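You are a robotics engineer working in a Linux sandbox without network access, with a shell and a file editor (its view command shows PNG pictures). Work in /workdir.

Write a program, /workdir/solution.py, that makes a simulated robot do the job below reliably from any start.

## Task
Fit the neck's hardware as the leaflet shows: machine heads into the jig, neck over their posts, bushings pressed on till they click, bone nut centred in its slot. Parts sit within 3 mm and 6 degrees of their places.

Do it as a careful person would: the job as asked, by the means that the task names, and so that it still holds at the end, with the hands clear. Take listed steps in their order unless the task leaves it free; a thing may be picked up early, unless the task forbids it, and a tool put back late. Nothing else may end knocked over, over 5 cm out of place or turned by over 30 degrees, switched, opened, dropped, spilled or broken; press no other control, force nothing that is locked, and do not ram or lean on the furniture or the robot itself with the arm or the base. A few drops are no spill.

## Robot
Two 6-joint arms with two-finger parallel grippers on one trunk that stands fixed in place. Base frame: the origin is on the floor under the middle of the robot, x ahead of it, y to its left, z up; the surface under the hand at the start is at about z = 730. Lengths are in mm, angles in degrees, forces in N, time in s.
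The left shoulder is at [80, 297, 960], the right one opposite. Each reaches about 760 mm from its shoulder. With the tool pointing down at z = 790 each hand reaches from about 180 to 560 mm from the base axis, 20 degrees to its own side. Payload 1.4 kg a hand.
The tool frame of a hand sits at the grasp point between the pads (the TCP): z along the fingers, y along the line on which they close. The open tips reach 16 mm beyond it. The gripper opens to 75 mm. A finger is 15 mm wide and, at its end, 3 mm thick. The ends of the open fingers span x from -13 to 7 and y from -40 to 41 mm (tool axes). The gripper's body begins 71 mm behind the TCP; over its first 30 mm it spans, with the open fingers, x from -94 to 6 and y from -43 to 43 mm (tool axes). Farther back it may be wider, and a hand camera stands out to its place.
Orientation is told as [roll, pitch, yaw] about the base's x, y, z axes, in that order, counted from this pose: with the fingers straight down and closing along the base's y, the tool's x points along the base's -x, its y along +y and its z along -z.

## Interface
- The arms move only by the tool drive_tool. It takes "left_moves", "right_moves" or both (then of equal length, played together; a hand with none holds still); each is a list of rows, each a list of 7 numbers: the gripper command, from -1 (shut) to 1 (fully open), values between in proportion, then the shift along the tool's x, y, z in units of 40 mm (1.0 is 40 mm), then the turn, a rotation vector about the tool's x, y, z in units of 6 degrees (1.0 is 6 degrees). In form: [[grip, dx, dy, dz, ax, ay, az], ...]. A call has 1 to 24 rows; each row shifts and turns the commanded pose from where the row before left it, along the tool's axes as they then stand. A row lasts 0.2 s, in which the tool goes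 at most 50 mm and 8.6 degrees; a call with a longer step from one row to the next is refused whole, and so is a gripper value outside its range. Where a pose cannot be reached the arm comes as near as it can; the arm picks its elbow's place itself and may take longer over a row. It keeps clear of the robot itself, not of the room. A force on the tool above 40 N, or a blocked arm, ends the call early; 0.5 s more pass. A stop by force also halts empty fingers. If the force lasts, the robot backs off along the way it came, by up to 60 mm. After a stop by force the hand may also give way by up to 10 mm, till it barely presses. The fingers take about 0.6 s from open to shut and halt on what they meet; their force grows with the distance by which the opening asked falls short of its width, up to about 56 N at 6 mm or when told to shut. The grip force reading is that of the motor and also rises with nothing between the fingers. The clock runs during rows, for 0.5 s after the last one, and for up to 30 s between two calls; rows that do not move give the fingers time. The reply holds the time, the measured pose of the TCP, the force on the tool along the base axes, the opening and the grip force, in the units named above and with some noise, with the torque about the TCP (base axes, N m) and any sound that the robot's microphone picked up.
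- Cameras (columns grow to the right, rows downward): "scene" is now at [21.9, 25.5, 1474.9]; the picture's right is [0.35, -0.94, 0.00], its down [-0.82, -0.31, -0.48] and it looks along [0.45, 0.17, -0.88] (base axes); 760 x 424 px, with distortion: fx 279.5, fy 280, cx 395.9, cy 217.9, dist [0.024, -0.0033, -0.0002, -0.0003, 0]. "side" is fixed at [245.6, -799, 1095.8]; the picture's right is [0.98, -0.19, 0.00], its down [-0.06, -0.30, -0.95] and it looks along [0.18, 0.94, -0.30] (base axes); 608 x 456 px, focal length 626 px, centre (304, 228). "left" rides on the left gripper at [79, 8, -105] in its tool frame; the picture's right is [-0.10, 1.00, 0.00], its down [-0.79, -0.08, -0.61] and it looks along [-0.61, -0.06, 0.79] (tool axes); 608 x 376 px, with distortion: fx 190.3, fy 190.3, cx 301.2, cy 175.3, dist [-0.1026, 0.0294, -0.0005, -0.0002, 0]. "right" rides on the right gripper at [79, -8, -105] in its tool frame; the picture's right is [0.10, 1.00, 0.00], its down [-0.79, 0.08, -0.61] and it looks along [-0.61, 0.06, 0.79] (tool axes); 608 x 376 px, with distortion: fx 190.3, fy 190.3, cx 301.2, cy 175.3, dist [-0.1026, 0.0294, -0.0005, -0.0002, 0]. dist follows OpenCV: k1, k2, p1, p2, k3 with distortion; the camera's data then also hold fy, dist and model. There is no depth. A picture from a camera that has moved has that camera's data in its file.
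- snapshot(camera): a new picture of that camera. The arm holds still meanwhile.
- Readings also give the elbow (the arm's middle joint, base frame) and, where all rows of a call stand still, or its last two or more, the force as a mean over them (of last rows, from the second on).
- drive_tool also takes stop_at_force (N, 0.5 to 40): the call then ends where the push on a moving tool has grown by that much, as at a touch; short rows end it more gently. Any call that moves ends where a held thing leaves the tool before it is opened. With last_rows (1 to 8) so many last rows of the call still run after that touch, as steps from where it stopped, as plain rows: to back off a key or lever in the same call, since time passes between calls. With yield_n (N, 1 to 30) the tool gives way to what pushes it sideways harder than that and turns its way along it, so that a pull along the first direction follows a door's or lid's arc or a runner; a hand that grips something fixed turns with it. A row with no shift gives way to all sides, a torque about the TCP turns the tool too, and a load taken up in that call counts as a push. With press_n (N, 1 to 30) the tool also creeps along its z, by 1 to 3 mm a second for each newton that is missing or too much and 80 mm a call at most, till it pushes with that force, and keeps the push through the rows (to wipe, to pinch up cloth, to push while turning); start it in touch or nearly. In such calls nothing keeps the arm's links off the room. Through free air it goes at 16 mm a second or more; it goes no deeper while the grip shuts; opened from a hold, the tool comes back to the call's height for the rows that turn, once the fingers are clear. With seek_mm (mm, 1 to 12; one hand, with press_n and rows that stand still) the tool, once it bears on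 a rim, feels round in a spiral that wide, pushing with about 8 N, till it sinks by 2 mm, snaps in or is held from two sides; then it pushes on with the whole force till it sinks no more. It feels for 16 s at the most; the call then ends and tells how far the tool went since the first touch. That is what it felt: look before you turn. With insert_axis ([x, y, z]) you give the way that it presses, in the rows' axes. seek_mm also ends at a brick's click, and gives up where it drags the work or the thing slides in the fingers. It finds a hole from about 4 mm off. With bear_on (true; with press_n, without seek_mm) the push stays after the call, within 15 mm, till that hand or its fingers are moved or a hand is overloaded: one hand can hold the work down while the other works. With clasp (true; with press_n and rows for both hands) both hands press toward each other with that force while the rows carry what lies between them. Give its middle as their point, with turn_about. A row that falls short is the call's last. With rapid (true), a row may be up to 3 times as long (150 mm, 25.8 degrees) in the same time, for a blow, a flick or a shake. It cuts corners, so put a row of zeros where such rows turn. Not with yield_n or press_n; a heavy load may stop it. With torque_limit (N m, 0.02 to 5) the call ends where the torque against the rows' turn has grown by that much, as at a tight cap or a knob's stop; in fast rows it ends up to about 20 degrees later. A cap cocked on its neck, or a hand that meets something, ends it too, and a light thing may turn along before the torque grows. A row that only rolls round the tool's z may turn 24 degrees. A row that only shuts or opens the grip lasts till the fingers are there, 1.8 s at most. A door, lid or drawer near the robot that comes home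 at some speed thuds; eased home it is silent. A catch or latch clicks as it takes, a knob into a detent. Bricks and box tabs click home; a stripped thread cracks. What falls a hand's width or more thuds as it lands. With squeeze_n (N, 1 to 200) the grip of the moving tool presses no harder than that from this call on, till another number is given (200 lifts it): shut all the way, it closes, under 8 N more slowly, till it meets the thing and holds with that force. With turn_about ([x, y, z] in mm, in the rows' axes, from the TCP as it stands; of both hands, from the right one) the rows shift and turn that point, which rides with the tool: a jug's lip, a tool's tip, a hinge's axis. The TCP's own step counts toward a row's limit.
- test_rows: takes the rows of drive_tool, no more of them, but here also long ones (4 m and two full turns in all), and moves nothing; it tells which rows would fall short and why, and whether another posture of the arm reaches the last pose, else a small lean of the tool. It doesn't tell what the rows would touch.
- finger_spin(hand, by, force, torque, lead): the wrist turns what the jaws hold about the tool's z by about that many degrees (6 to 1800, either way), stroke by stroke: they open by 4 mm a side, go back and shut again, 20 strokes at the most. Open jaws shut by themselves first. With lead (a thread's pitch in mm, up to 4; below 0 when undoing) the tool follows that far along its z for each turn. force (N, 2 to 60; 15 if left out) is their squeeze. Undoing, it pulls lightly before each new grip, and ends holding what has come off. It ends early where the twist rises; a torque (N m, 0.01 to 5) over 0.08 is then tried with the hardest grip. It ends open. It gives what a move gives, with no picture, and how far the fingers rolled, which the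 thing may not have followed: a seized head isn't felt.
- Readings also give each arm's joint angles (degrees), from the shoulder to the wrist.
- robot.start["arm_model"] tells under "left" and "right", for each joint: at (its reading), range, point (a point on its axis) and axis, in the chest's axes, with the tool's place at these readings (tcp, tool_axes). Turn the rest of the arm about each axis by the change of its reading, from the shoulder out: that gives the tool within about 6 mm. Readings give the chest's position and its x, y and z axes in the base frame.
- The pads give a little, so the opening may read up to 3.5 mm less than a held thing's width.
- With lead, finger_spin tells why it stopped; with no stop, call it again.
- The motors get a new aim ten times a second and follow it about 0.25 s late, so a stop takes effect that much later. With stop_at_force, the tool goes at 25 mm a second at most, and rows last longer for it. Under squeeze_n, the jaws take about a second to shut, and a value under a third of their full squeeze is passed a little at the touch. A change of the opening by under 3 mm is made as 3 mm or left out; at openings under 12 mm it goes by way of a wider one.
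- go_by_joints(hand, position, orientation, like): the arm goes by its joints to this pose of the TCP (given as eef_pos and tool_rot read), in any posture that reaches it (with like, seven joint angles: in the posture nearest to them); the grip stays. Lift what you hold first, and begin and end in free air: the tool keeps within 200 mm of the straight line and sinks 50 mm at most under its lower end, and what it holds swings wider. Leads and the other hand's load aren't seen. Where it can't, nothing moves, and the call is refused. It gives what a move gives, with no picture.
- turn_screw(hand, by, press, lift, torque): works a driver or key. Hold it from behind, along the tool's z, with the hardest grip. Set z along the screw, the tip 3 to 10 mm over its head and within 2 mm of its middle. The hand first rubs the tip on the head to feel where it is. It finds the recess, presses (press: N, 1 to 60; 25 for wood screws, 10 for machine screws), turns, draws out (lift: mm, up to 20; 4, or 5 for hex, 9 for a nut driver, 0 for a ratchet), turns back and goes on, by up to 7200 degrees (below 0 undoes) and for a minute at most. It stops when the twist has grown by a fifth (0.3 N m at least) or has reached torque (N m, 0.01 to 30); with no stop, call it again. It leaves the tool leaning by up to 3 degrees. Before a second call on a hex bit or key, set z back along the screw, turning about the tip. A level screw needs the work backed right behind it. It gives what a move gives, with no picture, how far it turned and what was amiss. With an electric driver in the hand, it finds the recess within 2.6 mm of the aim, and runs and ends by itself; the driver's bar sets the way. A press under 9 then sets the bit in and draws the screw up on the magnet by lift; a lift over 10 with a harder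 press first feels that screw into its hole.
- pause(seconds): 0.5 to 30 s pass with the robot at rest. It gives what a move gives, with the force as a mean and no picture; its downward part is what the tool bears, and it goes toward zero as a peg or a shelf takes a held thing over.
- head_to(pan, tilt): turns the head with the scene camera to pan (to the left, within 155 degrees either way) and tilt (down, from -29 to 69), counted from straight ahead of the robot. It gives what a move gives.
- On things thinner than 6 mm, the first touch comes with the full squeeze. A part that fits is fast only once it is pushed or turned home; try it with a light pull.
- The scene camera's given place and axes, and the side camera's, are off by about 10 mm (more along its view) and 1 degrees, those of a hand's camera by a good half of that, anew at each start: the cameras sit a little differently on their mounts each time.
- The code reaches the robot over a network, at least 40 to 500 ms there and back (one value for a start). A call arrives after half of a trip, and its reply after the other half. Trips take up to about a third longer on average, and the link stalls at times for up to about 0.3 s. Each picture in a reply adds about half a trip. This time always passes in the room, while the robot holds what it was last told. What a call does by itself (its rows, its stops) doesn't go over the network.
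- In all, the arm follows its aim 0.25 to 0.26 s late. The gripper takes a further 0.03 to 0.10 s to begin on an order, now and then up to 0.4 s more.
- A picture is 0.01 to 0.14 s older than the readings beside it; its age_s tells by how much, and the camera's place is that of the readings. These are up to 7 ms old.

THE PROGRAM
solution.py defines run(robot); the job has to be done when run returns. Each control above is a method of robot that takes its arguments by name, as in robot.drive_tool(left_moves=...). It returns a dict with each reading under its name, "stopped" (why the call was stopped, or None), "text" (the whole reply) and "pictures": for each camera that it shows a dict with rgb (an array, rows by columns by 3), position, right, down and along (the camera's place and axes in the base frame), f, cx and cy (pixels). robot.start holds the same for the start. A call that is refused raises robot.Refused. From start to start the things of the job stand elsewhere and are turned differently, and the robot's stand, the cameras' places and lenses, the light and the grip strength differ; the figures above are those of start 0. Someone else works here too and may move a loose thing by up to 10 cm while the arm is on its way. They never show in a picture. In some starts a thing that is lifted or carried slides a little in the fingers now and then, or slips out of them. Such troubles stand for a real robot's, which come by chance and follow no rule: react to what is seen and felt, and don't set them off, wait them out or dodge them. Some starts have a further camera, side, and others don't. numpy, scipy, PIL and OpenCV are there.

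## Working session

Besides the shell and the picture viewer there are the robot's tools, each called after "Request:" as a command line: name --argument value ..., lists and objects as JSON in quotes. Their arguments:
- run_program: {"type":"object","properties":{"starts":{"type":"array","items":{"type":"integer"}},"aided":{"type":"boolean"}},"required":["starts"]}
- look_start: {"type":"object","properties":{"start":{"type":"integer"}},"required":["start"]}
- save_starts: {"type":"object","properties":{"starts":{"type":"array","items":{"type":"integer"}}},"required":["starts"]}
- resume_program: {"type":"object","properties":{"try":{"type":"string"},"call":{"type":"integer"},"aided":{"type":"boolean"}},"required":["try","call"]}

Start 0 reads:
time_s: 0.0
left_eef_pos: [348.4, 244.9, 955.1]
left_tool_rot: [0.7, -0.2, -0.3]
left_contact_force: [0.0, -1.0, -1.0]
left_wrist_torque: [-0.01, 0.04, 0.02]
left_gripper_width: 75.0
left_grasp_force: 0.0
left_joint angles: [9.8, 14.3, 0.0, 94.0, 71.6, 90.7, 9.5]
left_elbow: [143.9, 285.1, 1215.9]
right_eef_pos: [312.8, -107.5, 956.8]
right_tool_rot: [0.9, 0.4, 0.8]
right_contact_force: [0.1, -0.9, 0.3]
right_wrist_torque: [0.01, 0.0, 0.01]
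right_gripper_width: 75.0
right_grasp_force: 0.1
right_joint angles: [32.6, 18.0, 0.0, 89.0, 72.9, 89.0, 31.8]
right_elbow: [145.9, -245.0, 1210.9]
chest position: [0.0, 0.0, 960.1]
chest axes: [[1.0, 0.0, 0.0], [0.0, 1.0, 0.0], [0.0, 0.0, 1.0]]
head pan, tilt: [20.6, 61.2]
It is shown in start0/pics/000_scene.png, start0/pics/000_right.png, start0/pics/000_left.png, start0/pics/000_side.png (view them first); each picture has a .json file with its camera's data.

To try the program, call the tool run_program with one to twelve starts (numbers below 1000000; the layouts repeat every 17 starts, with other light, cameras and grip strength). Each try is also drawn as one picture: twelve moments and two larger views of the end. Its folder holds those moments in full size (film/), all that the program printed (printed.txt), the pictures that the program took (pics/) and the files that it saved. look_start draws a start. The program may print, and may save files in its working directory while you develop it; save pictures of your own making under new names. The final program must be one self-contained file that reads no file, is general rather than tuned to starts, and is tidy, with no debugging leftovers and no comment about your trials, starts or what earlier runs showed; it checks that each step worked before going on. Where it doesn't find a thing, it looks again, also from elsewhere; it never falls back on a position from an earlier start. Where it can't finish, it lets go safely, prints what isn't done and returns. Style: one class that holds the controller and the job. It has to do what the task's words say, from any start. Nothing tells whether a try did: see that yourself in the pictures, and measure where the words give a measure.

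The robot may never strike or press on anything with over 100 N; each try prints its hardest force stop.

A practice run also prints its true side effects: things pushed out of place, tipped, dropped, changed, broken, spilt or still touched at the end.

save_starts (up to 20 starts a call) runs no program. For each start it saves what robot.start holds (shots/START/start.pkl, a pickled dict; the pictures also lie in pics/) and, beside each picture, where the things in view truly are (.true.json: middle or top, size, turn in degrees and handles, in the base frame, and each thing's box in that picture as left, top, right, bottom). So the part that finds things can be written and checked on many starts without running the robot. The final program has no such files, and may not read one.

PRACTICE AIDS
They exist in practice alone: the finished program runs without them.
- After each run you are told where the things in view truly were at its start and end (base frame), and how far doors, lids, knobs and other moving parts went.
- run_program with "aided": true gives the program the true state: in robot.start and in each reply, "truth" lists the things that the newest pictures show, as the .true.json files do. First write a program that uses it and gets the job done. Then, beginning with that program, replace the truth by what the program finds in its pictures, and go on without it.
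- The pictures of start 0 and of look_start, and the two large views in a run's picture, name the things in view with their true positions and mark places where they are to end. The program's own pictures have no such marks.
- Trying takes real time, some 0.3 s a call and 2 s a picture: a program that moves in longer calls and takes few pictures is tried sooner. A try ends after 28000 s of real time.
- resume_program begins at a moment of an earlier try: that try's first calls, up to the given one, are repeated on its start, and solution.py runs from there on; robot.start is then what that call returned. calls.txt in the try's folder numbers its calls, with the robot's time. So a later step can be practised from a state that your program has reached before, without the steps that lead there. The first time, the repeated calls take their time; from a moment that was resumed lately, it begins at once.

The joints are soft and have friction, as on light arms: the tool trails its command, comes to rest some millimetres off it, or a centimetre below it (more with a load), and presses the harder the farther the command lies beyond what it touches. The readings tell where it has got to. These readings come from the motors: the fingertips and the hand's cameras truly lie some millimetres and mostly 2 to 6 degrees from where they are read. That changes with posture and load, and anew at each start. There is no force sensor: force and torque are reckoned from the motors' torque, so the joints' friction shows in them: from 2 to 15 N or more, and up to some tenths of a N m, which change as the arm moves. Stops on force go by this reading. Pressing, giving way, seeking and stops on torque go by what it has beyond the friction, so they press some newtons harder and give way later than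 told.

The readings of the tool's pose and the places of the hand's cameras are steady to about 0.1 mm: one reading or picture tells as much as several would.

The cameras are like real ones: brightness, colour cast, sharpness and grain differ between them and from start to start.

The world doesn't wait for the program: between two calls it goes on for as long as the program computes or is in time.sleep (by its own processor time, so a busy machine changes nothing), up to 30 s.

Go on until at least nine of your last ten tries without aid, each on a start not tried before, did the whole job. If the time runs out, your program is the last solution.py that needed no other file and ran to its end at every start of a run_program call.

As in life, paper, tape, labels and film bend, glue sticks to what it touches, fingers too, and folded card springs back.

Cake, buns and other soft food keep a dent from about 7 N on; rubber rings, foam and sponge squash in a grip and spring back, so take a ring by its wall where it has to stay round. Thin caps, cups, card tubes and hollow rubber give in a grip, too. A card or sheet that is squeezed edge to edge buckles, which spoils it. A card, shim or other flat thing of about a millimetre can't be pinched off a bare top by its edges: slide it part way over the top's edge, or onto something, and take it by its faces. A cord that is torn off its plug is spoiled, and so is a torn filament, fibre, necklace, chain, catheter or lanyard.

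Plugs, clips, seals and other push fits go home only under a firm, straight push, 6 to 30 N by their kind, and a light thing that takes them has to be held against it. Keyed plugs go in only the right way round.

```bash
cd /workdir; ls -laR . | head -60; nproc; free -g; python3 -V; cat start0/pics/*.json
```

```text
.:
total 16
drwxr-xr-x  4 agent agent 4096 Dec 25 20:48 .
drwxr-xr-x 22 root  root  4096 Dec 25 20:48 ..
drwxr-xr-x  2 agent agent 4096 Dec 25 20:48 pics
drwxr-xr-x  3 agent agent 4096 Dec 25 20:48 start0

./pics:
total 8
drwxr-xr-x 2 agent agent 4096 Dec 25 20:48 .
drwxr-xr-x 4 agent agent 4096 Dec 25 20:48 ..

./start0:
total 12
drwxr-xr-x 3 agent agent 4096 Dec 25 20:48 .
drwxr-xr-x 4 agent agent 4096 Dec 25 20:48 ..
drwxr-xr-x 2 agent agent 4096 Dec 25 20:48 pics

./start0/pics:
total 1736
drwxr-xr-x 2 agent agent   4096 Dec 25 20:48 .
drwxr-xr-x 3 agent agent   4096 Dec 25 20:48 ..
-rw-r--r-- 1 agent agent    277 Jan  1  1970 000_left.json
-rw-r--r-- 1 agent agent 384486 Jan  1  1970 000_left.png
-rw-r--r-- 1 agent agent    276 Jan  1  1970 000_right.json
-rw-r--r-- 1 agent agent 385658 Jan  1  1970 000_right.png
-rw-r--r-- 1 agent agent    272 Jan  1  1970 000_scene.json
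-rw-r--r-- 1 agent agent 520021 Jan  1  1970 000_scene.png
-rw-r--r-- 1 agent agent    195 Jan  1  1970 000_side.json
-rw-r--r-- 1 agent agent 457035 Jan  1  1970 000_side.png
2
               total        used        free      shared  buff/cache   available
Mem:               3           0           3           0           0           3
Swap:              0           0           0
Python 3.13.15
{"position": [268.7, 249.8, 1060.6], "right": [0.1022, 0.9947, 0.0113], "down": [0.7855, -0.0877, 0.6127], "along": [0.6104, -0.0538, -0.7902], "f": 190.3, "cx": 301.2, "cy": 175.3, "fy": 190.3, "dist": [-0.1026, 0.0294, -0.0005, -0.0002, 0], "model": "radial", "age_s": 0.048}{"position": [233.5, -117.7, 1061.8], "right": [-0.112, 0.9936, 0.0152], "down": [0.7911, 0.0799, 0.6066], "along": [0.6015, 0.0799, -0.7949], "f": 190.3, "cx": 301.2, "cy": 175.3, "fy": 190.3, "dist": [-0.1026, 0.0294, -0.0005, -0.0002, 0], "model": "radial", "age_s": 0.042}{"position": [21.9, 25.5, 1474.9], "right": [0.3515, -0.9362, 0.0], "down": [-0.8203, -0.308, -0.4818], "along": [0.4511, 0.1694, -0.8763], "f": 279.5, "cx": 395.9, "cy": 217.9, "fy": 280.0, "dist": [0.024, -0.0033, -0.0002, -0.0003, 0], "model": "radial", "age_s": 0.035}{"position": [245.6, -799.0, 1095.8], "right": [0.9826, -0.1857, 0.0], "down": [-0.0559, -0.296, -0.9536], "along": [0.1771, 0.937, -0.3012], "f": 626.4, "cx": 304.0, "cy": 228.0, "age_s": 0.041}
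```

View /workdir/start0/pics/000_scene.png

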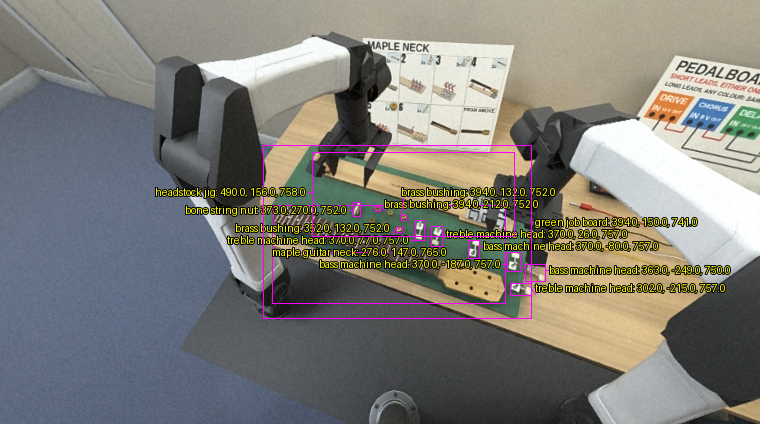

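View /workdir/start0/pics/000_right.png

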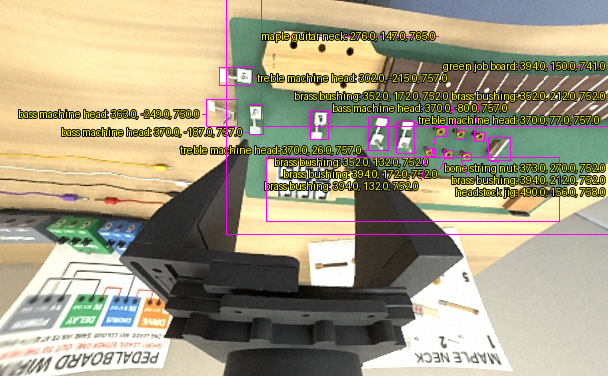

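View /workdir/start0/pics/000_left.png

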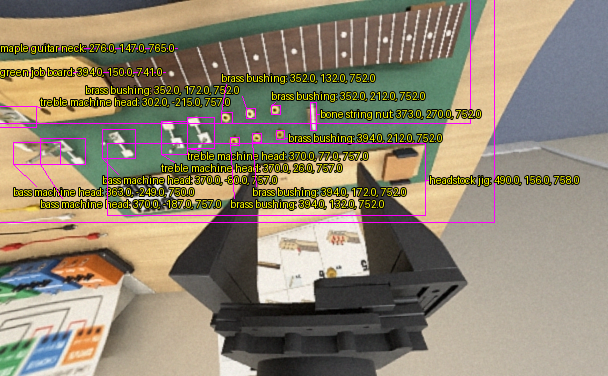

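View /workdir/start0/pics/000_side.png

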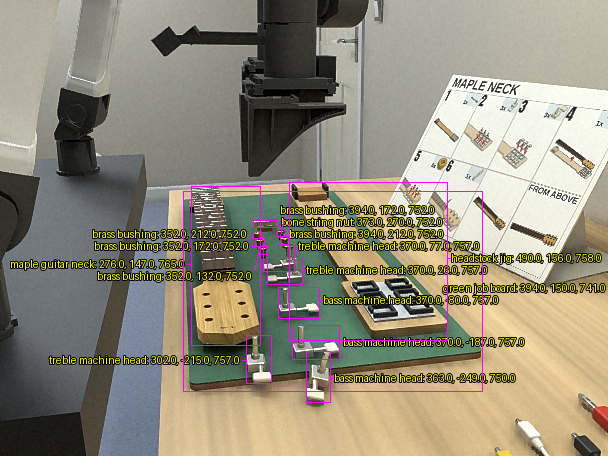

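Request:
save_starts --starts '[0,1,2,3,4,5,6,7,8,9,10,11,12,13,14,15,16]'

```text
shots/0: start.pkl, pics/000_scene.true.json, pics/000_right.true.json, pics/000_left.true.json, pics/000_side.true.json
shots/1: start.pkl, pics/000_scene.true.json, pics/000_right.true.json, pics/000_left.true.json, pics/000_side.true.json
shots/2: start.pkl, pics/000_scene.true.json, pics/000_right.true.json, pics/000_left.true.json, pics/000_side.true.json
shots/3: start.pkl, pics/000_scene.true.json, pics/000_right.true.json, pics/000_left.true.json, pics/000_side.true.json
shots/4: start.pkl, pics/000_scene.true.json, pics/000_right.true.json, pics/000_left.true.json, pics/000_side.true.json
shots/5: start.pkl, pics/000_scene.true.json, pics/000_right.true.json, pics/000_left.true.json, pics/000_side.true.json
shots/6: start.pkl, pics/000_scene.true.json, pics/000_right.true.json, pics/000_left.true.json, pics/000_side.true.json
shots/7: start.pkl, pics/000_scene.true.json, pics/000_right.true.json, pics/000_left.true.json, pics/000_side.true.json
shots/8: start.pkl, pics/000_scene.true.json, pics/000_right.true.json, pics/000_left.true.json, pics/000_side.true.json
shots/9: start.pkl, pics/000_scene.true.json, pics/000_right.true.json, pics/000_left.true.json, pics/000_side.true.json
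shots/10: start.pkl, pics/000_scene.true.json, pics/000_right.true.json, pics/000_left.true.json, pics/000_side.true.json
shots/11: start.pkl, pics/000_scene.true.json, pics/000_right.true.json, pics/000_left.true.json, pics/000_side.true.json
shots/12: start.pkl, pics/000_scene.true.json, pics/000_right.true.json, pics/000_left.true.json, pics/000_side.true.json
shots/13: start.pkl, pics/000_scene.true.json, pics/000_right.true.json, pics/000_left.true.json, pics/000_side.true.json
shots/14: start.pkl, pics/000_scene.true.json, pics/000_right.true.json, pics/000_left.true.json, pics/000_side.true.json
shots/15: start.pkl, pics/000_scene.true.json, pics/000_right.true.json, pics/000_left.true.json, pics/000_side.true.json
shots/16: start.pkl, pics/000_scene.true.json, pics/000_right.true.json, pics/000_left.true.json, pics/000_side.true.json
```

Request:
look_start --start 1

```text
time_s: 0.0
left_eef_pos: [288.5, 169.5, 981.9]
left_tool_rot: [0.2, -0.4, -0.9]
left_contact_force: [0.1, -0.4, -0.5]
left_wrist_torque: [0.01, -0.01, 0.01]
left_gripper_width: 75.1
left_grasp_force: 0.1
left_joint angles: [25.9, 6.4, 0.0, 97.4, 76.0, 90.4, 25.0]
left_elbow: [104.0, 278.9, 1222.0]
right_eef_pos: [260.6, -68.6, 987.0]
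right_tool_rot: [-1.0, 0.7, 1.1]
right_contact_force: [0.2, -0.5, -0.1]
right_wrist_torque: [0.02, 0.0, -0.01]
right_gripper_width: 75.1
right_grasp_force: 0.1
right_joint angles: [43.6, 15.4, 0.0, 85.6, 80.2, 90.2, 42.5]
right_elbow: [125.0, -237.9, 1214.9]
chest position: [0.0, -0.0, 960.1]
chest axes: [[1.0, 0.0004, 0.0], [-0.0004, 1.0, 0.0], [0.0, 0.0, 1.0]]
head pan, tilt: [3.7, 58.1]
pictures: runs/002_start1/pics/000_scene.png, runs/002_start1/pics/000_right.png, runs/002_start1/pics/000_left.png, runs/002_start1/pics/000_side.png
```

```bash
cd /workdir; ls shots/0 shots/0/pics; cat shots/0/pics/000_scene.true.json; python3 -c "
import pickle
s=pickle.load(open('shots/0/start.pkl','rb'))
for k,v in s.items():
    if k=='pictures':
        for c,p in v.items(): print(c,{a:(b if a!='rgb' else b.shape) for a,b in p.items()})
    else: print(k,v)
"; python3 -c "import cv2,scipy,numpy;print(cv2.__version__,scipy.__version__,numpy.__version__)"; pip list 2>/dev/null; which gcc g++ cc
```

```text
shots/0:
pics
start.pkl

shots/0/pics:
000_left.json
000_left.png
000_left.true.json
000_right.json
000_right.png
000_right.true.json
000_scene.json
000_scene.png
000_scene.true.json
000_side.json
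000_side.png
000_side.true.json
{"time_s": 0.0, "things": [{"name": "maple guitar neck", "centre": [276.0, 147.0, 765.0], "size": [636.0, 74.0, 25.0], "yaw": -90.0, "tilt": 0, "foot_top_z": [753.0, 778.0], "box": [272, 205, 505, 303]}, {"name": "treble machine head", "centre": [370.0, 77.0, 757.0], "size": [24.0, 50.0, 37.0], "yaw": -86.0, "tilt": 0, "foot_top_z": [739.0, 776.0], "box": [415, 220, 424, 240]}, {"name": "treble machine head", "centre": [370.0, 26.0, 757.0], "size": [24.0, 50.0, 37.0], "yaw": -95.0, "tilt": 0, "foot_top_z": [739.0, 776.0], "box": [431, 226, 442, 246]}, {"name": "treble machine head", "centre": [302.0, -215.0, 757.0], "size": [24.0, 50.0, 37.0], "yaw": -4.0, "tilt": 0, "foot_top_z": [739.0, 776.0], "box": [510, 283, 531, 295]}, {"name": "bass machine head", "centre": [370.0, -80.0, 757.0], "size": [24.0, 50.0, 37.0], "yaw": -86.0, "tilt": 0, "foot_top_z": [739.0, 776.0], "box": [468, 240, 479, 258]}, {"name": "bass machine head", "centre": [363.0, -249.0, 750.0], "size": [24.0, 50.0, 37.0], "yaw": 171.0, "tilt": 18, "foot_top_z": [725.0, 775.0], "box": [525, 264, 545, 281]}, {"name": "bass machine head", "centre": [370.0, -187.0, 757.0], "size": [24.0, 50.0, 37.0], "yaw": -88.0, "tilt": 0, "foot_top_z": [739.0, 776.0], "box": [507, 252, 520, 271]}, {"name": "bone string nut", "centre": [373.0, 270.0, 752.0], "size": [5.0, 43.0, 10.0], "yaw": -90.0, "tilt": 0, "foot_top_z": [747.0, 757.0], "box": [353, 202, 360, 216]}, {"name": "brass bushing", "centre": [352.0, 212.0, 752.0], "size": [15.0, 15.0, 10.0], "yaw": 90.0, "tilt": 0, "foot_top_z": [747.0, 757.0]}, {"name": "brass bushing", "centre": [352.0, 172.0, 752.0], "size": [15.0, 15.0, 10.0], "yaw": 90.0, "tilt": 0, "foot_top_z": [747.0, 757.0]}, {"name": "brass bushing", "centre": [352.0, 132.0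, 752.0], "size": [15.0, 15.0, 10.0], "yaw": 90.0, "tilt": 0, "foot_top_z": [747.0, 757.0], "box": [396, 227, 402, 232]}, {"name": "brass bushing", "centre": [394.0, 212.0, 752.0], "size": [15.0, 15.0, 10.0], "yaw": 90.0, "tilt": 0, "foot_top_z": [747.0, 757.0], "box": [375, 206, 380, 211]}, {"name": "brass bushing", "centre": [394.0, 172.0, 752.0], "size": [15.0, 15.0, 10.0], "yaw": 90.0, "tilt": 0, "foot_top_z": [747.0, 757.0]}, {"name": "brass bushing", "centre": [394.0, 132.0, 752.0], "size": [15.0, 15.0, 10.0], "yaw": 90.0, "tilt": 0, "foot_top_z": [747.0, 757.0], "box": [401, 215, 406, 220]}, {"name": "green job board", "centre": [394.0, 150.0, 741.0], "size": [740.0, 330.0, 23.0], "yaw": -90.0, "tilt": 0, "foot_top_z": [730.0, 753.0], "box": [263, 145, 531, 318]}, {"name": "headstock jig", "centre": [490.0, 156.0, 758.0], "size": [647.0, 96.0, 38.0], "yaw": -90.0, "tilt": 0, "foot_top_z": [739.0, 777.0], "box": [312, 152, 514, 236]}]}stopped None
text time_s: 0.0
left_eef_pos: [348.4, 244.9, 955.1]
left_tool_rot: [0.7, -0.2, -0.3]
left_contact_force: [0.0, -1.0, -1.0]
left_wrist_torque: [-0.01, 0.04, 0.02]
left_gripper_width: 75.0
left_grasp_force: 0.0
left_joint angles: [9.8, 14.3, 0.0, 94.0, 71.6, 90.7, 9.5]
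left_elbow: [143.9, 285.1, 1215.9]
right_eef_pos: [312.8, -107.5, 956.8]
right_tool_rot: [0.9, 0.4, 0.8]
right_contact_force: [0.1, -0.9, 0.3]
right_wrist_torque: [0.01, 0.0, 0.01]
right_gripper_width: 75.0
right_grasp_force: 0.1
right_joint angles: [32.6, 18.0, 0.0, 89.0, 72.9, 89.0, 31.8]
right_elbow: [145.9, -245.0, 1210.9]
chest position: [0.0, 0.0, 960.1]
chest axes: [[1.0, 0.0, 0.0], [0.0, 1.0, 0.0], [0.0, 0.0, 1.0]]
head pan, tilt: [20.6, 61.2]
time_s 0.0
left_eef_pos [348.4, 244.9, 955.1]
left_tool_rot [0.7, -0.2, -0.3]
left_contact_force [0.0, -1.0, -1.0]
left_wrist_torque [-0.01, 0.04, 0.02]
left_gripper_width 75.0
left_grasp_force 0.0
left_joint angles [9.8, 14.3, 0.0, 94.0, 71.6, 90.7, 9.5]
left_elbow [143.9, 285.1, 1215.9]
right_eef_pos [312.8, -107.5, 956.8]
right_tool_rot [0.9, 0.4, 0.8]
right_contact_force [0.1, -0.9, 0.3]
right_wrist_torque [0.01, 0.0, 0.01]
right_gripper_width 75.0
right_grasp_force 0.1
right_joint angles [32.6, 18.0, 0.0, 89.0, 72.9, 89.0, 31.8]
right_elbow [145.9, -245.0, 1210.9]
chest position [0.0, 0.0, 960.1]
chest axes [[1.0, 0.0, 0.0], [0.0, 1.0, 0.0], [0.0, 0.0, 1.0]]
head pan, tilt [20.6, 61.2]
scene {'position': array([  21.9,   25.5, 1474.9]), 'right': array([ 0.3515, -0.9362,  0.    ]), 'down': array([-0.8203, -0.308 , -0.4818]), 'along': array([ 0.4511,  0.1694, -0.8763]), 'f': 279.5, 'cx': 395.9, 'cy': 217.9, 'fy': 280.0, 'dist': array([ 0.024 , -0.0033, -0.0002, -0.0003,  0.    ]), 'model': 'radial', 'age_s': 0.035, 'rgb': (424, 760, 3)}
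right {'position': array([ 233.5, -117.7, 1061.8]), 'right': array([-0.112 ,  0.9936,  0.0152]), 'down': array([0.7911, 0.0799, 0.6066]), 'along': array([ 0.6015,  0.0799, -0.7949]), 'f': 190.3, 'cx': 301.2, 'cy': 175.3, 'fy': 190.3, 'dist': array([-0.1026,  0.0294, -0.0005, -0.0002,  0.    ]), 'model': 'radial', 'age_s': 0.042, 'rgb': (376, 608, 3)}
left {'position': array([ 268.7,  249.8, 1060.6]), 'right': array([0.1022, 0.9947, 0.0113]), 'down': array([ 0.7855, -0.0877,  0.6127]), 'along': array([ 0.6104, -0.0538, -0.7902]), 'f': 190.3, 'cx': 301.2, 'cy': 175.3, 'fy': 190.3, 'dist': array([-0.1026,  0.0294, -0.0005, -0.0002,  0.    ]), 'model': 'radial', 'age_s': 0.048, 'rgb': (376, 608, 3)}
side {'position': array([ 245.6, -799. , 1095.8]), 'right': array([ 0.9826, -0.1857,  0.    ]), 'down': array([-0.0559, -0.296 , -0.9536]), 'along': array([ 0.1771,  0.937 , -0.3012]), 'f': 626.4, 'cx': 304.0, 'cy': 228.0, 'age_s': 0.041, 'rgb': (456, 608, 3)}
arm_model {'left': {'at': [9.81, 14.33, 0.0, 94.05, 71.56, 90.72, 9.47], 'range': [[-148.0, 173.0], [-88.0, 118.0], [0.0, 0.0], [2.0, 175.0], [-88.0, 88.0], [2.0, 178.0], [-118.0, 118.0]], 'point': [[60.0, 300.0, -40.9], [79.7, 296.6, 0.0], [79.7, 296.6, 0.0], [144.1, 285.4, 255.8], [391.8, 242.6, 235.5], [430.8, 235.9, 161.5], [392.0, 243.1, 126.2]], 'axis': [[0.0, 0.0, -1.0], [0.1703, 0.9854, 0.0], [0.0, 0.0, 0.0], [0.1703, 0.9854, 0.0], [0.1703, 0.9854, 0.0], [0.9854, -0.1703, 0.0011], [-0.0032, -0.0121, 0.9999]], 'slides': [False, False, False, False, False, False, False], 'tcp': [348.5, 244.9, -4.9], 'tool_axes': [[-1.0, 0.0059, -0.0031], [0.0059, 0.9999, 0.0122], [0.0032, 0.0121, -0.9999]]}, 'right': {'at': [32.59, 18.04, 0.0, 88.99, 72.86, 89.03, 31.82], 'range': [[-148.0, 173.0], [-88.0, 118.0], [0.0, 0.0], [2.0, 175.0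], [-88.0, 88.0], [2.0, 178.0], [-118.0, 118.0]], 'point': [[60.0, -300.0, -40.9], [76.8, -289.2, 0.0], [76.8, -289.2, 0.0], [145.7, -245.2, 251.0], [357.9, -109.5, 236.6], [391.3, -88.2, 162.7], [357.8, -108.9, 127.3]], 'axis': [[0.0, 0.0, 1.0], [-0.5386, 0.8425, 0.0], [0.0, 0.0, 0.0], [-0.5386, 0.8425, 0.0], [-0.5386, 0.8425, 0.0], [-0.8425, -0.5386, -0.0019], [-0.0075, 0.0153, -0.9999]], 'slides': [False, False, False, False, False, False, False], 'tcp': [312.8, -107.5, -3.3], 'tool_axes': [[-0.9999, -0.0136, 0.0073], [-0.0135, 0.9998, 0.0154], [-0.0075, 0.0153, -0.9999]]}}
4.12.0 1.16.1 2.3.5which: no gcc in (/usr/local/sbin:/usr/local/bin:/usr/sbin:/usr/bin:/sbin:/bin)
which: no g++ in (/usr/local/sbin:/usr/local/bin:/usr/sbin:/usr/bin:/sbin:/bin)
which: no cc in (/usr/local/sbin:/usr/local/bin:/usr/sbin:/usr/bin:/sbin:/bin)
```

View /workdir/runs/002_start1/pics/000_scene.png

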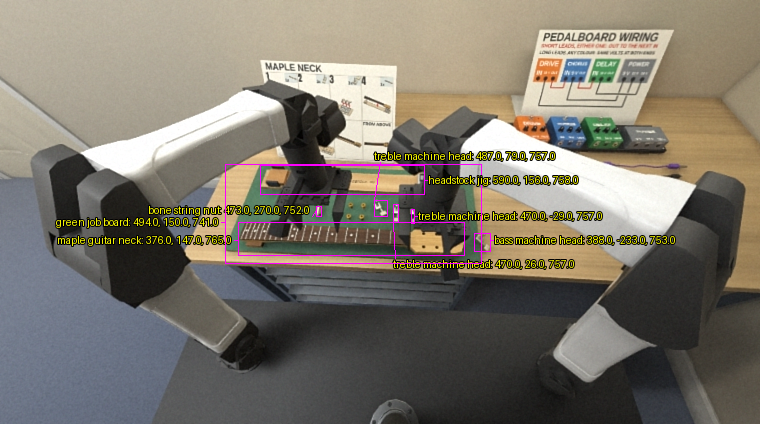

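```bash
cd /workdir; cat > tab.py <<'E'
import json,glob,pickle,sys
for s in sorted(int(x.split('/')[1]) for x in glob.glob('shots/*')):
    T={}
    for f in glob.glob(f'shots/{s}/pics/*.true.json'):
        for t in json.load(open(f))['things']:
            T[(t['name'],tuple(t['centre']))]=t
    st=pickle.load(open(f'shots/{s}/start.pkl','rb'))
    print('== ',s,list(st['pictures']),st['left_eef_pos'],st['right_eef_pos'],st['head pan, tilt'],st['chest position'])
    for k in sorted(T):
        t=T[k]
        if 'bush' in t['name']: continue
        print('   ',t['name'],t['centre'],t['size'],t['yaw'],t['tilt'],t['foot_top_z'])
    print('    bush',[T[k]['centre'] for k in sorted(T) if 'bush' in k[0]])
E
python3 tab.py
```

```text
==  0 ['scene', 'right', 'left', 'side'] [348.4, 244.9, 955.1] [312.8, -107.5, 956.8] [20.6, 61.2] [0.0, 0.0, 960.1]
    bass machine head [363.0, -249.0, 750.0] [24.0, 50.0, 37.0] 171.0 18 [725.0, 775.0]
    bass machine head [370.0, -187.0, 757.0] [24.0, 50.0, 37.0] -88.0 0 [739.0, 776.0]
    bass machine head [370.0, -80.0, 757.0] [24.0, 50.0, 37.0] -86.0 0 [739.0, 776.0]
    bone string nut [373.0, 270.0, 752.0] [5.0, 43.0, 10.0] -90.0 0 [747.0, 757.0]
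    green job board [394.0, 150.0, 741.0] [740.0, 330.0, 23.0] -90.0 0 [730.0, 753.0]
    headstock jig [490.0, 156.0, 758.0] [647.0, 96.0, 38.0] -90.0 0 [739.0, 777.0]
    maple guitar neck [276.0, 147.0, 765.0] [636.0, 74.0, 25.0] -90.0 0 [753.0, 778.0]
    treble machine head [302.0, -215.0, 757.0] [24.0, 50.0, 37.0] -4.0 0 [739.0, 776.0]
    treble machine head [370.0, 26.0, 757.0] [24.0, 50.0, 37.0] -95.0 0 [739.0, 776.0]
    treble machine head [370.0, 77.0, 757.0] [24.0, 50.0, 37.0] -86.0 0 [739.0, 776.0]
    bush [[352.0, 132.0, 752.0], [352.0, 172.0, 752.0], [352.0, 212.0, 752.0], [394.0, 132.0, 752.0], [394.0, 172.0, 752.0], [394.0, 212.0, 752.0]]
==  1 ['scene', 'right', 'left', 'side'] [288.5, 169.5, 981.9] [260.6, -68.6, 987.0] [3.7, 58.1] [0.0, -0.0, 960.1]
    bass machine head [388.0, -233.0, 753.0] [24.0, 50.0, 37.0] 150.0 23 [726.0, 781.0]
    bass machine head [470.0, -135.0, 757.0] [24.0, 50.0, 37.0] -95.0 0 [739.0, 776.0]
    bass machine head [470.0, -80.0, 757.0] [24.0, 50.0, 37.0] -86.0 0 [739.0, 776.0]
    bone string nut [473.0, 270.0, 752.0] [5.0, 43.0, 10.0] -90.0 0 [747.0, 757.0]
    green job board [494.0, 150.0, 741.0] [740.0, 330.0, 23.0] -90.0 0 [730.0, 753.0]
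    headstock jig [590.0, 156.0, 758.0] [647.0, 96.0, 38.0] -90.0 0 [739.0, 777.0]
    maple guitar neck [376.0, 147.0, 765.0] [636.0, 74.0, 25.0] -90.0 0 [753.0, 778.0]
    treble machine head [470.0, -29.0, 757.0] [24.0, 50.0, 37.0] -88.0 0 [739.0, 776.0]
    treble machine head [470.0, 26.0, 757.0] [24.0, 50.0, 37.0] -95.0 0 [739.0, 776.0]
    treble machine head [487.0, 79.0, 757.0] [24.0, 50.0, 37.0] -60.0 0 [739.0, 776.0]
    bush [[452.0, 132.0, 752.0], [452.0, 172.0, 752.0], [452.0, 212.0, 752.0], [494.0, 132.0, 752.0], [494.0, 172.0, 752.0], [494.0, 212.0, 752.0]]
==  2 ['scene', 'right', 'left', 'side'] [292.0, 165.8, 1016.3] [268.1, -63.6, 955.1] [18.4, 60.1] [-0.0, -0.0, 960.0]
    bass machine head [380.0, -220.0, 757.0] [24.0, 50.0, 37.0] 105.0 0 [739.0, 776.0]
    bass machine head [470.0, -80.0, 757.0] [24.0, 50.0, 37.0] -86.0 0 [739.0, 776.0]
    bass machine head [476.0, -172.0, 757.0] [24.0, 50.0, 37.0] -81.0 0 [739.0, 776.0]
    bone string nut [473.0, 270.0, 752.0] [5.0, 43.0, 10.0] -90.0 0 [747.0, 757.0]
    green job board [494.0, 150.0, 741.0] [740.0, 330.0, 23.0] -90.0 0 [730.0, 753.0]
    headstock jig [590.0, 156.0, 758.0] [647.0, 96.0, 38.0] -90.0 0 [739.0, 777.0]
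    maple guitar neck [376.0, 147.0, 765.0] [636.0, 74.0, 25.0] -90.0 0 [753.0, 778.0]
    treble machine head [470.0, -29.0, 757.0] [24.0, 50.0, 37.0] -88.0 0 [739.0, 776.0]
    treble machine head [470.0, 26.0, 757.0] [24.0, 50.0, 37.0] -95.0 0 [739.0, 776.0]
    treble machine head [470.0, 77.0, 757.0] [24.0, 50.0, 37.0] -86.0 0 [739.0, 776.0]
    bush [[452.0, 132.0, 752.0], [452.0, 172.0, 752.0], [452.0, 212.0, 752.0], [494.0, 132.0, 752.0], [494.0, 172.0, 752.0], [494.0, 212.0, 752.0]]
==  3 ['scene', 'right', 'left', 'side'] [314.8, 242.2, 954.8] [321.2, -81.1, 956.2] [21.2, 59.8] [0.1, 0.1, 960.0]
    bass machine head [397.0, -163.0, 757.0] [24.0, 50.0, 37.0] -9.0 0 [739.0, 776.0]
    bass machine head [458.0, -187.0, 748.0] [24.0, 50.0, 37.0] -86.0 0 [730.0, 767.0]
    bass machine head [482.0, -108.0, 757.0] [24.0, 50.0, 37.0] 173.0 0 [739.0, 776.0]
    bone string nut [473.0, 320.0, 752.0] [5.0, 43.0, 10.0] -90.0 0 [747.0, 757.0]
    green job board [494.0, 200.0, 741.0] [740.0, 330.0, 23.0] -90.0 0 [730.0, 753.0]
    headstock jig [590.0, 206.0, 758.0] [647.0, 96.0, 38.0] -90.0 0 [739.0, 777.0]
    maple guitar neck [376.0, 197.0, 765.0] [636.0, 74.0, 25.0] -90.0 0 [753.0, 778.0]
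    treble machine head [470.0, 76.0, 757.0] [24.0, 50.0, 37.0] -95.0 0 [739.0, 776.0]
    treble machine head [470.0, 127.0, 757.0] [24.0, 50.0, 37.0] -86.0 0 [739.0, 776.0]
    treble machine head [489.0, -23.0, 757.0] [24.0, 50.0, 37.0] 127.0 0 [739.0, 776.0]
    bush [[452.0, 182.0, 752.0], [452.0, 222.0, 752.0], [452.0, 262.0, 752.0], [494.0, 182.0, 752.0], [494.0, 222.0, 752.0], [494.0, 262.0, 752.0]]
==  4 ['scene', 'right', 'left', 'side'] [355.2, 174.1, 956.1] [322.5, -78.8, 955.7] [0.1, 60.2] [0.2, -0.0, 960.1]
    bass machine head [393.0, -227.0, 754.0] [24.0, 50.0, 37.0] 45.0 28 [729.0, 779.0]
    bass machine head [470.0, -80.0, 757.0] [24.0, 50.0, 37.0] -86.0 0 [739.0, 776.0]
    bass machine head [481.0, -233.0, 752.0] [24.0, 50.0, 37.0] 41.0 9 [730.0, 774.0]
    bone string nut [473.0, 270.0, 752.0] [5.0, 43.0, 10.0] -90.0 0 [747.0, 757.0]
    green job board [494.0, 150.0, 741.0] [740.0, 330.0, 23.0] -90.0 0 [730.0, 753.0]
    headstock jig [590.0, 156.0, 758.0] [647.0, 96.0, 38.0] -90.0 0 [739.0, 777.0]
    mailer [476.0, 150.0, 525.0] [176.0, 103.0, 3.0] -90.0 0 [524.0, 527.0]
    maple guitar neck [376.0, 147.0, 765.0] [636.0, 74.0, 25.0] -90.0 0 [753.0, 778.0]
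    treble machine head [470.0, -29.0, 757.0] [24.0, 50.0, 37.0] -88.0 0 [739.0, 776.0]
    treble machine head [470.0, 26.0, 757.0] [24.0, 50.0, 37.0] -95.0 0 [739.0, 776.0]
    treble machine head [470.0, 77.0, 757.0] [24.0, 50.0, 37.0] -86.0 0 [739.0, 776.0]
    bush [[452.0, 132.0, 752.0], [452.0, 172.0, 752.0], [494.0, 212.0, 752.0]]
==  5 ['scene', 'right', 'left', 'side'] [353.1, 177.9, 955.7] [316.5, -104.2, 955.7] [1.5, 61.0] [-0.0, -0.0, 960.1]
    bass machine head [416.0, -267.0, 757.0] [24.0, 50.0, 37.0] 98.0 0 [739.0, 776.0]
    bass machine head [420.0, -185.0, 757.0] [24.0, 50.0, 37.0] -95.0 0 [739.0, 776.0]
    bass machine head [420.0, -130.0, 757.0] [24.0, 50.0, 37.0] -86.0 0 [739.0, 776.0]
    bone string nut [423.0, 220.0, 752.0] [5.0, 43.0, 10.0] -90.0 0 [747.0, 757.0]
    green job board [444.0, 100.0, 741.0] [740.0, 330.0, 23.0] -90.0 0 [730.0, 753.0]
    headstock jig [540.0, 106.0, 758.0] [647.0, 96.0, 38.0] -90.0 0 [739.0, 777.0]
    maple guitar neck [326.0, 97.0, 765.0] [636.0, 74.0, 25.0] -90.0 0 [753.0, 778.0]
    treble machine head [420.0, -79.0, 757.0] [24.0, 50.0, 37.0] -88.0 0 [739.0, 776.0]
    treble machine head [420.0, -24.0, 757.0] [24.0, 50.0, 37.0] -95.0 0 [739.0, 776.0]
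    treble machine head [420.0, 27.0, 757.0] [24.0, 50.0, 37.0] -86.0 0 [739.0, 776.0]
    bush [[402.0, 82.0, 752.0], [402.0, 122.0, 752.0], [402.0, 162.0, 752.0], [444.0, 82.0, 752.0], [444.0, 122.0, 752.0], [444.0, 162.0, 752.0]]
==  6 ['scene', 'right', 'left', 'side'] [306.6, 127.8, 956.2] [307.6, -121.3, 956.2] [4.4, 50.9] [0.1, 0.1, 960.1]
    bass machine head [373.0, -286.0, 753.0] [24.0, 50.0, 37.0] 171.0 20 [726.0, 780.0]
    bass machine head [420.0, -186.0, 757.0] [24.0, 50.0, 37.0] -95.0 0 [739.0, 776.0]
    bass machine head [420.0, -130.0, 757.0] [24.0, 50.0, 37.0] -86.0 0 [739.0, 776.0]
    bone string nut [423.0, 220.0, 752.0] [5.0, 43.0, 10.0] -90.0 0 [747.0, 757.0]
    green job board [444.0, 100.0, 741.0] [740.0, 330.0, 23.0] -90.0 0 [730.0, 753.0]
    headstock jig [540.0, 106.0, 758.0] [647.0, 96.0, 38.0] -90.0 0 [739.0, 777.0]
    maple guitar neck [326.0, 97.0, 765.0] [636.0, 74.0, 25.0] -90.0 0 [753.0, 778.0]
    treble machine head [420.0, -79.0, 757.0] [24.0, 50.0, 37.0] -88.0 0 [739.0, 776.0]
    treble machine head [420.0, -24.0, 757.0] [24.0, 50.0, 37.0] -95.0 0 [739.0, 776.0]
    treble machine head [420.0, 27.0, 757.0] [24.0, 50.0, 37.0] -86.0 0 [739.0, 776.0]
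    bush [[402.0, 82.0, 752.0], [402.0, 122.0, 752.0], [402.0, 162.0, 752.0], [444.0, 82.0, 752.0], [444.0, 122.0, 752.0], [444.0, 162.0, 752.0]]
==  7 ['scene', 'right', 'left', 'side'] [335.1, 255.7, 1000.9] [269.0, -51.3, 955.3] [14.1, 55.9] [-0.0, -0.1, 960.1]
    bass machine head [447.0, -193.0, 748.0] [24.0, 50.0, 37.0] -116.0 0 [730.0, 767.0]
    bass machine head [520.0, -137.0, 757.0] [24.0, 50.0, 37.0] -88.0 0 [739.0, 776.0]
    bass machine head [520.0, -30.0, 757.0] [24.0, 50.0, 37.0] -86.0 0 [739.0, 776.0]
    bone string nut [523.0, 320.0, 752.0] [5.0, 43.0, 10.0] -90.0 0 [747.0, 757.0]
    green job board [544.0, 200.0, 741.0] [740.0, 330.0, 23.0] -90.0 0 [730.0, 753.0]
    headstock jig [640.0, 206.0, 758.0] [647.0, 96.0, 38.0] -90.0 0 [739.0, 777.0]
    maple guitar neck [426.0, 197.0, 765.0] [636.0, 74.0, 25.0] -90.0 0 [753.0, 778.0]
    treble machine head [498.0, 133.0, 757.0] [24.0, 50.0, 37.0] 166.0 0 [739.0, 776.0]
    treble machine head [520.0, 76.0, 757.0] [24.0, 50.0, 37.0] -95.0 0 [739.0, 776.0]
    treble machine head [537.0, 17.0, 757.0] [24.0, 50.0, 37.0] -80.0 0 [739.0, 776.0]
    bush [[502.0, 182.0, 752.0], [502.0, 222.0, 752.0], [502.0, 262.0, 752.0], [544.0, 182.0, 752.0], [544.0, 222.0, 752.0], [544.0, 262.0, 752.0]]
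==  8 ['scene', 'right', 'left', 'side'] [334.8, 253.3, 954.8] [269.9, -50.1, 954.9] [13.5, 55.6] [-0.0, 0.1, 960.1]
    bass machine head [435.0, -141.0, 752.0] [24.0, 50.0, 37.0] -145.0 16 [727.0, 778.0]
    bass machine head [502.0, -115.0, 757.0] [24.0, 50.0, 37.0] -135.0 0 [739.0, 776.0]
    bass machine head [505.0, -41.0, 757.0] [24.0, 50.0, 37.0] -29.0 0 [739.0, 776.0]
    bone string nut [523.0, 370.0, 752.0] [5.0, 43.0, 10.0] -90.0 0 [747.0, 757.0]
    green job board [544.0, 250.0, 741.0] [740.0, 330.0, 23.0] -90.0 0 [730.0, 753.0]
    headstock jig [640.0, 256.0, 758.0] [647.0, 96.0, 38.0] -90.0 0 [739.0, 777.0]
    maple guitar neck [426.0, 247.0, 765.0] [636.0, 74.0, 25.0] -90.0 0 [753.0, 778.0]
    treble machine head [507.0, 181.0, 757.0] [24.0, 50.0, 37.0] 125.0 0 [739.0, 776.0]
    treble machine head [520.0, 126.0, 757.0] [24.0, 50.0, 37.0] -95.0 0 [739.0, 776.0]
    treble machine head [547.0, 57.0, 757.0] [24.0, 50.0, 37.0] -134.0 0 [739.0, 776.0]
    bush [[502.0, 232.0, 752.0], [502.0, 272.0, 752.0], [502.0, 312.0, 752.0], [544.0, 232.0, 752.0], [544.0, 272.0, 752.0], [544.0, 312.0, 752.0]]
==  9 ['scene', 'right', 'left', 'side'] [344.9, 197.7, 959.0] [305.5, -131.8, 1012.2] [10.9, 64.6] [0.1, -0.1, 959.9]
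    bass machine head [280.0, -285.0, 753.0] [24.0, 50.0, 37.0] 172.0 21 [726.0, 780.0]
    bass machine head [357.0, -235.0, 757.0] [24.0, 50.0, 37.0] -74.0 0 [739.0, 776.0]
    bass machine head [375.0, -135.0, 757.0] [24.0, 50.0, 37.0] 138.0 0 [739.0, 776.0]
    bone string nut [373.0, 220.0, 752.0] [5.0, 43.0, 10.0] -90.0 0 [747.0, 757.0]
    green job board [394.0, 100.0, 741.0] [740.0, 330.0, 23.0] -90.0 0 [730.0, 753.0]
    headstock jig [490.0, 106.0, 758.0] [647.0, 96.0, 38.0] -90.0 0 [739.0, 777.0]
    maple guitar neck [276.0, 97.0, 765.0] [636.0, 74.0, 25.0] -90.0 0 [753.0, 778.0]
    treble machine head [370.0, -79.0, 757.0] [24.0, 50.0, 37.0] -88.0 0 [739.0, 776.0]
    treble machine head [370.0, -24.0, 757.0] [24.0, 50.0, 37.0] -95.0 0 [739.0, 776.0]
    treble machine head [370.0, 27.0, 757.0] [24.0, 50.0, 37.0] -86.0 0 [739.0, 776.0]
    bush [[352.0, 82.0, 752.0], [352.0, 122.0, 752.0], [352.0, 162.0, 752.0], [394.0, 82.0, 752.0], [394.0, 122.0, 752.0], [394.0, 162.0, 752.0]]
==  10 ['scene', 'right', 'left', 'side'] [286.2, 175.6, 1012.9] [318.4, -97.7, 977.0] [6.2, 59.2] [0.0, 0.1, 959.9]
    bass machine head [377.0, -218.0, 757.0] [24.0, 50.0, 37.0] 83.0 0 [739.0, 776.0]
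    bass machine head [420.0, -135.0, 757.0] [24.0, 50.0, 37.0] -95.0 0 [739.0, 776.0]
    bass machine head [420.0, -80.0, 757.0] [24.0, 50.0, 37.0] -86.0 0 [739.0, 776.0]
    bone string nut [423.0, 270.0, 752.0] [5.0, 43.0, 10.0] -90.0 0 [747.0, 757.0]
    green job board [444.0, 150.0, 741.0] [740.0, 330.0, 23.0] -90.0 0 [730.0, 753.0]
    headstock jig [540.0, 156.0, 758.0] [647.0, 96.0, 38.0] -90.0 0 [739.0, 777.0]
    maple guitar neck [326.0, 147.0, 765.0] [636.0, 74.0, 25.0] -90.0 0 [753.0, 778.0]
    treble machine head [420.0, -29.0, 757.0] [24.0, 50.0, 37.0] -88.0 0 [739.0, 776.0]
    treble machine head [420.0, 26.0, 757.0] [24.0, 50.0, 37.0] -95.0 0 [739.0, 776.0]
    treble machine head [420.0, 77.0, 757.0] [24.0, 50.0, 37.0] -86.0 0 [739.0, 776.0]
    bush [[402.0, 132.0, 752.0], [402.0, 172.0, 752.0], [402.0, 212.0, 752.0], [444.0, 132.0, 752.0], [444.0, 172.0, 752.0], [444.0, 212.0, 752.0]]
==  11 ['scene', 'right', 'left', 'side'] [345.4, 188.4, 956.0] [316.5, -94.1, 956.0] [16.7, 63.4] [0.1, 0.2, 960.1]
    bass machine head [336.0, -268.0, 757.0] [24.0, 50.0, 37.0] 104.0 0 [739.0, 776.0]
    bass machine head [420.0, -186.0, 757.0] [24.0, 50.0, 37.0] -95.0 0 [739.0, 776.0]
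    bass machine head [420.0, -130.0, 757.0] [24.0, 50.0, 37.0] -86.0 0 [739.0, 776.0]
    bone string nut [423.0, 220.0, 752.0] [5.0, 43.0, 10.0] -90.0 0 [747.0, 757.0]
    green job board [444.0, 100.0, 741.0] [740.0, 330.0, 23.0] -90.0 0 [730.0, 753.0]
    headstock jig [540.0, 106.0, 758.0] [647.0, 96.0, 38.0] -90.0 0 [739.0, 777.0]
    maple guitar neck [326.0, 97.0, 765.0] [636.0, 74.0, 25.0] -90.0 0 [753.0, 778.0]
    treble machine head [408.0, -75.0, 757.0] [24.0, 50.0, 37.0] 86.0 0 [739.0, 776.0]
    treble machine head [420.0, -24.0, 757.0] [24.0, 50.0, 37.0] -95.0 0 [739.0, 776.0]
    treble machine head [435.0, 45.0, 757.0] [24.0, 50.0, 37.0] 80.0 0 [739.0, 776.0]
    bush [[402.0, 82.0, 752.0], [402.0, 122.0, 752.0], [402.0, 162.0, 752.0], [444.0, 82.0, 752.0], [444.0, 122.0, 752.0], [444.0, 162.0, 752.0]]
==  12 ['scene', 'right', 'left', 'side'] [288.7, 268.3, 1009.8] [268.5, 8.4, 957.3] [17.3, 62.8] [-0.1, 0.2, 959.8]
    bass machine head [285.0, -96.0, 757.0] [24.0, 50.0, 37.0] -90.0 0 [739.0, 776.0]
    bass machine head [381.0, -141.0, 752.0] [24.0, 50.0, 37.0] -176.0 17 [727.0, 777.0]
    bass machine head [388.0, -39.0, 757.0] [24.0, 50.0, 37.0] -123.0 0 [739.0, 776.0]
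    bone string nut [373.0, 370.0, 752.0] [5.0, 43.0, 10.0] -90.0 0 [747.0, 757.0]
    green job board [394.0, 250.0, 741.0] [740.0, 330.0, 23.0] -90.0 0 [730.0, 753.0]
    headstock jig [490.0, 256.0, 758.0] [647.0, 96.0, 38.0] -90.0 0 [739.0, 777.0]
    maple guitar neck [276.0, 247.0, 765.0] [636.0, 74.0, 25.0] -90.0 0 [753.0, 778.0]
    treble machine head [370.0, 126.0, 757.0] [24.0, 50.0, 37.0] -95.0 0 [739.0, 776.0]
    treble machine head [370.0, 177.0, 757.0] [24.0, 50.0, 37.0] -86.0 0 [739.0, 776.0]
    treble machine head [401.0, 35.0, 757.0] [24.0, 50.0, 37.0] -144.0 0 [739.0, 776.0]
    bush [[352.0, 232.0, 752.0], [352.0, 272.0, 752.0], [352.0, 312.0, 752.0], [394.0, 232.0, 752.0], [394.0, 272.0, 752.0], [394.0, 312.0, 752.0]]
==  13 ['scene', 'right', 'left', 'side'] [254.2, 471.2, 995.5] [311.8, -120.1, 986.5] [13.9, 60.0] [-0.2, -0.1, 960.0]
    bass machine head [394.0, -270.0, 757.0] [24.0, 50.0, 37.0] 144.0 0 [739.0, 776.0]
    bass machine head [470.0, -130.0, 757.0] [24.0, 50.0, 37.0] -86.0 0 [739.0, 776.0]
    bass machine head [473.0, -196.0, 757.0] [24.0, 50.0, 37.0] -128.0 0 [739.0, 776.0]
    bone string nut [473.0, 220.0, 752.0] [5.0, 43.0, 10.0] -90.0 0 [747.0, 757.0]
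    green job board [494.0, 100.0, 741.0] [740.0, 330.0, 23.0] -90.0 0 [730.0, 753.0]
    headstock jig [590.0, 106.0, 758.0] [647.0, 96.0, 38.0] -90.0 0 [739.0, 777.0]
    maple guitar neck [376.0, 97.0, 765.0] [636.0, 74.0, 25.0] -90.0 0 [753.0, 778.0]
    treble machine head [470.0, -79.0, 757.0] [24.0, 50.0, 37.0] -88.0 0 [739.0, 776.0]
    treble machine head [470.0, -24.0, 757.0] [24.0, 50.0, 37.0] -95.0 0 [739.0, 776.0]
    treble machine head [470.0, 27.0, 757.0] [24.0, 50.0, 37.0] -86.0 0 [739.0, 776.0]
    bush [[452.0, 82.0, 752.0], [452.0, 122.0, 752.0], [452.0, 162.0, 752.0], [494.0, 82.0, 752.0], [494.0, 122.0, 752.0], [494.0, 162.0, 752.0]]
==  14 ['scene', 'right', 'left', 'side'] [355.9, 174.6, 957.0] [299.9, -146.4, 982.5] [-1.8, 59.6] [0.1, -0.1, 960.2]
    bass machine head [382.0, -285.0, 753.0] [24.0, 50.0, 37.0] 150.0 21 [726.0, 780.0]
    bass machine head [470.0, -130.0, 757.0] [24.0, 50.0, 37.0] -86.0 0 [739.0, 776.0]
    bass machine head [474.0, -226.0, 757.0] [24.0, 50.0, 37.0] -95.0 0 [739.0, 776.0]
    bone string nut [473.0, 220.0, 752.0] [5.0, 43.0, 10.0] -90.0 0 [747.0, 757.0]
    green job board [494.0, 100.0, 741.0] [740.0, 330.0, 23.0] -90.0 0 [730.0, 753.0]
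    headstock jig [590.0, 106.0, 758.0] [647.0, 96.0, 38.0] -90.0 0 [739.0, 777.0]
    maple guitar neck [376.0, 97.0, 765.0] [636.0, 74.0, 25.0] -90.0 0 [753.0, 778.0]
    treble machine head [470.0, -79.0, 757.0] [24.0, 50.0, 37.0] -88.0 0 [739.0, 776.0]
    treble machine head [470.0, -24.0, 757.0] [24.0, 50.0, 37.0] -95.0 0 [739.0, 776.0]
    treble machine head [470.0, 27.0, 757.0] [24.0, 50.0, 37.0] -86.0 0 [739.0, 776.0]
    bush [[452.0, 82.0, 752.0], [452.0, 122.0, 752.0], [452.0, 162.0, 752.0], [494.0, 82.0, 752.0], [494.0, 122.0, 752.0], [494.0, 162.0, 752.0]]
==  15 ['scene', 'right', 'left', 'side'] [281.4, 278.6, 975.1] [269.7, -33.0, 955.6] [10.3, 54.6] [0.0, -0.0, 960.1]
    bass machine head [440.0, -115.0, 757.0] [24.0, 50.0, 37.0] -131.0 0 [739.0, 776.0]
    bass machine head [520.0, 20.0, 757.0] [24.0, 50.0, 37.0] -86.0 0 [739.0, 776.0]
    bass machine head [537.0, -75.0, 757.0] [24.0, 50.0, 37.0] -84.0 0 [739.0, 776.0]
    bone string nut [523.0, 370.0, 752.0] [5.0, 43.0, 10.0] -90.0 0 [747.0, 757.0]
    green job board [544.0, 250.0, 741.0] [740.0, 330.0, 23.0] -90.0 0 [730.0, 753.0]
    headstock jig [640.0, 256.0, 758.0] [647.0, 96.0, 38.0] -90.0 0 [739.0, 777.0]
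    maple guitar neck [426.0, 247.0, 765.0] [636.0, 74.0, 25.0] -90.0 0 [753.0, 778.0]
    treble machine head [520.0, 71.0, 757.0] [24.0, 50.0, 37.0] -88.0 0 [739.0, 776.0]
    treble machine head [520.0, 126.0, 757.0] [24.0, 50.0, 37.0] -95.0 0 [739.0, 776.0]
    treble machine head [520.0, 177.0, 757.0] [24.0, 50.0, 37.0] -86.0 0 [739.0, 776.0]
    bush [[502.0, 232.0, 752.0], [502.0, 272.0, 752.0], [502.0, 312.0, 752.0], [544.0, 232.0, 752.0], [544.0, 272.0, 752.0], [544.0, 312.0, 752.0]]
==  16 ['scene', 'right', 'left', 'side'] [281.2, 437.3, 999.3] [301.2, -140.1, 1015.1] [-7.7, 59.5] [-0.2, 0.2, 960.0]
    bass machine head [366.0, -320.0, 757.0] [24.0, 50.0, 37.0] 134.0 0 [739.0, 776.0]
    bass machine head [467.0, -329.0, 752.0] [24.0, 50.0, 37.0] 3.0 10 [730.0, 775.0]
    bass machine head [470.0, -180.0, 757.0] [24.0, 50.0, 37.0] -86.0 0 [739.0, 776.0]
    bone string nut [473.0, 170.0, 752.0] [5.0, 43.0, 10.0] -90.0 0 [747.0, 757.0]
    green job board [494.0, 50.0, 741.0] [740.0, 330.0, 23.0] -90.0 0 [730.0, 753.0]
    headstock jig [590.0, 56.0, 758.0] [647.0, 96.0, 38.0] -90.0 0 [739.0, 777.0]
    maple guitar neck [376.0, 47.0, 765.0] [636.0, 74.0, 25.0] -90.0 0 [753.0, 778.0]
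    treble machine head [458.0, -272.0, 757.0] [24.0, 50.0, 37.0] -97.0 0 [739.0, 776.0]
    treble machine head [470.0, -74.0, 757.0] [24.0, 50.0, 37.0] -95.0 0 [739.0, 776.0]
    treble machine head [470.0, -23.0, 757.0] [24.0, 50.0, 37.0] -86.0 0 [739.0, 776.0]
    bush [[452.0, 32.0, 752.0], [452.0, 72.0, 752.0], [452.0, 112.0, 752.0], [494.0, 32.0, 752.0], [494.0, 72.0, 752.0], [494.0, 112.0, 752.0]]
```

```bash
cd /workdir; mkdir -p v; python3 -c "
from PIL import Image
im=Image.open('shots/0/pics/000_side.png').crop((390,60,608,300)).resize((218*5,240*5),Image.LANCZOS); im.save('v/a.png')
im=Image.open('shots/0/pics/000_side.png').crop((160,170,500,420)).resize((340*4,250*4),Image.LANCZOS); im.save('v/b.png')
"
```

```text
(no output)
```

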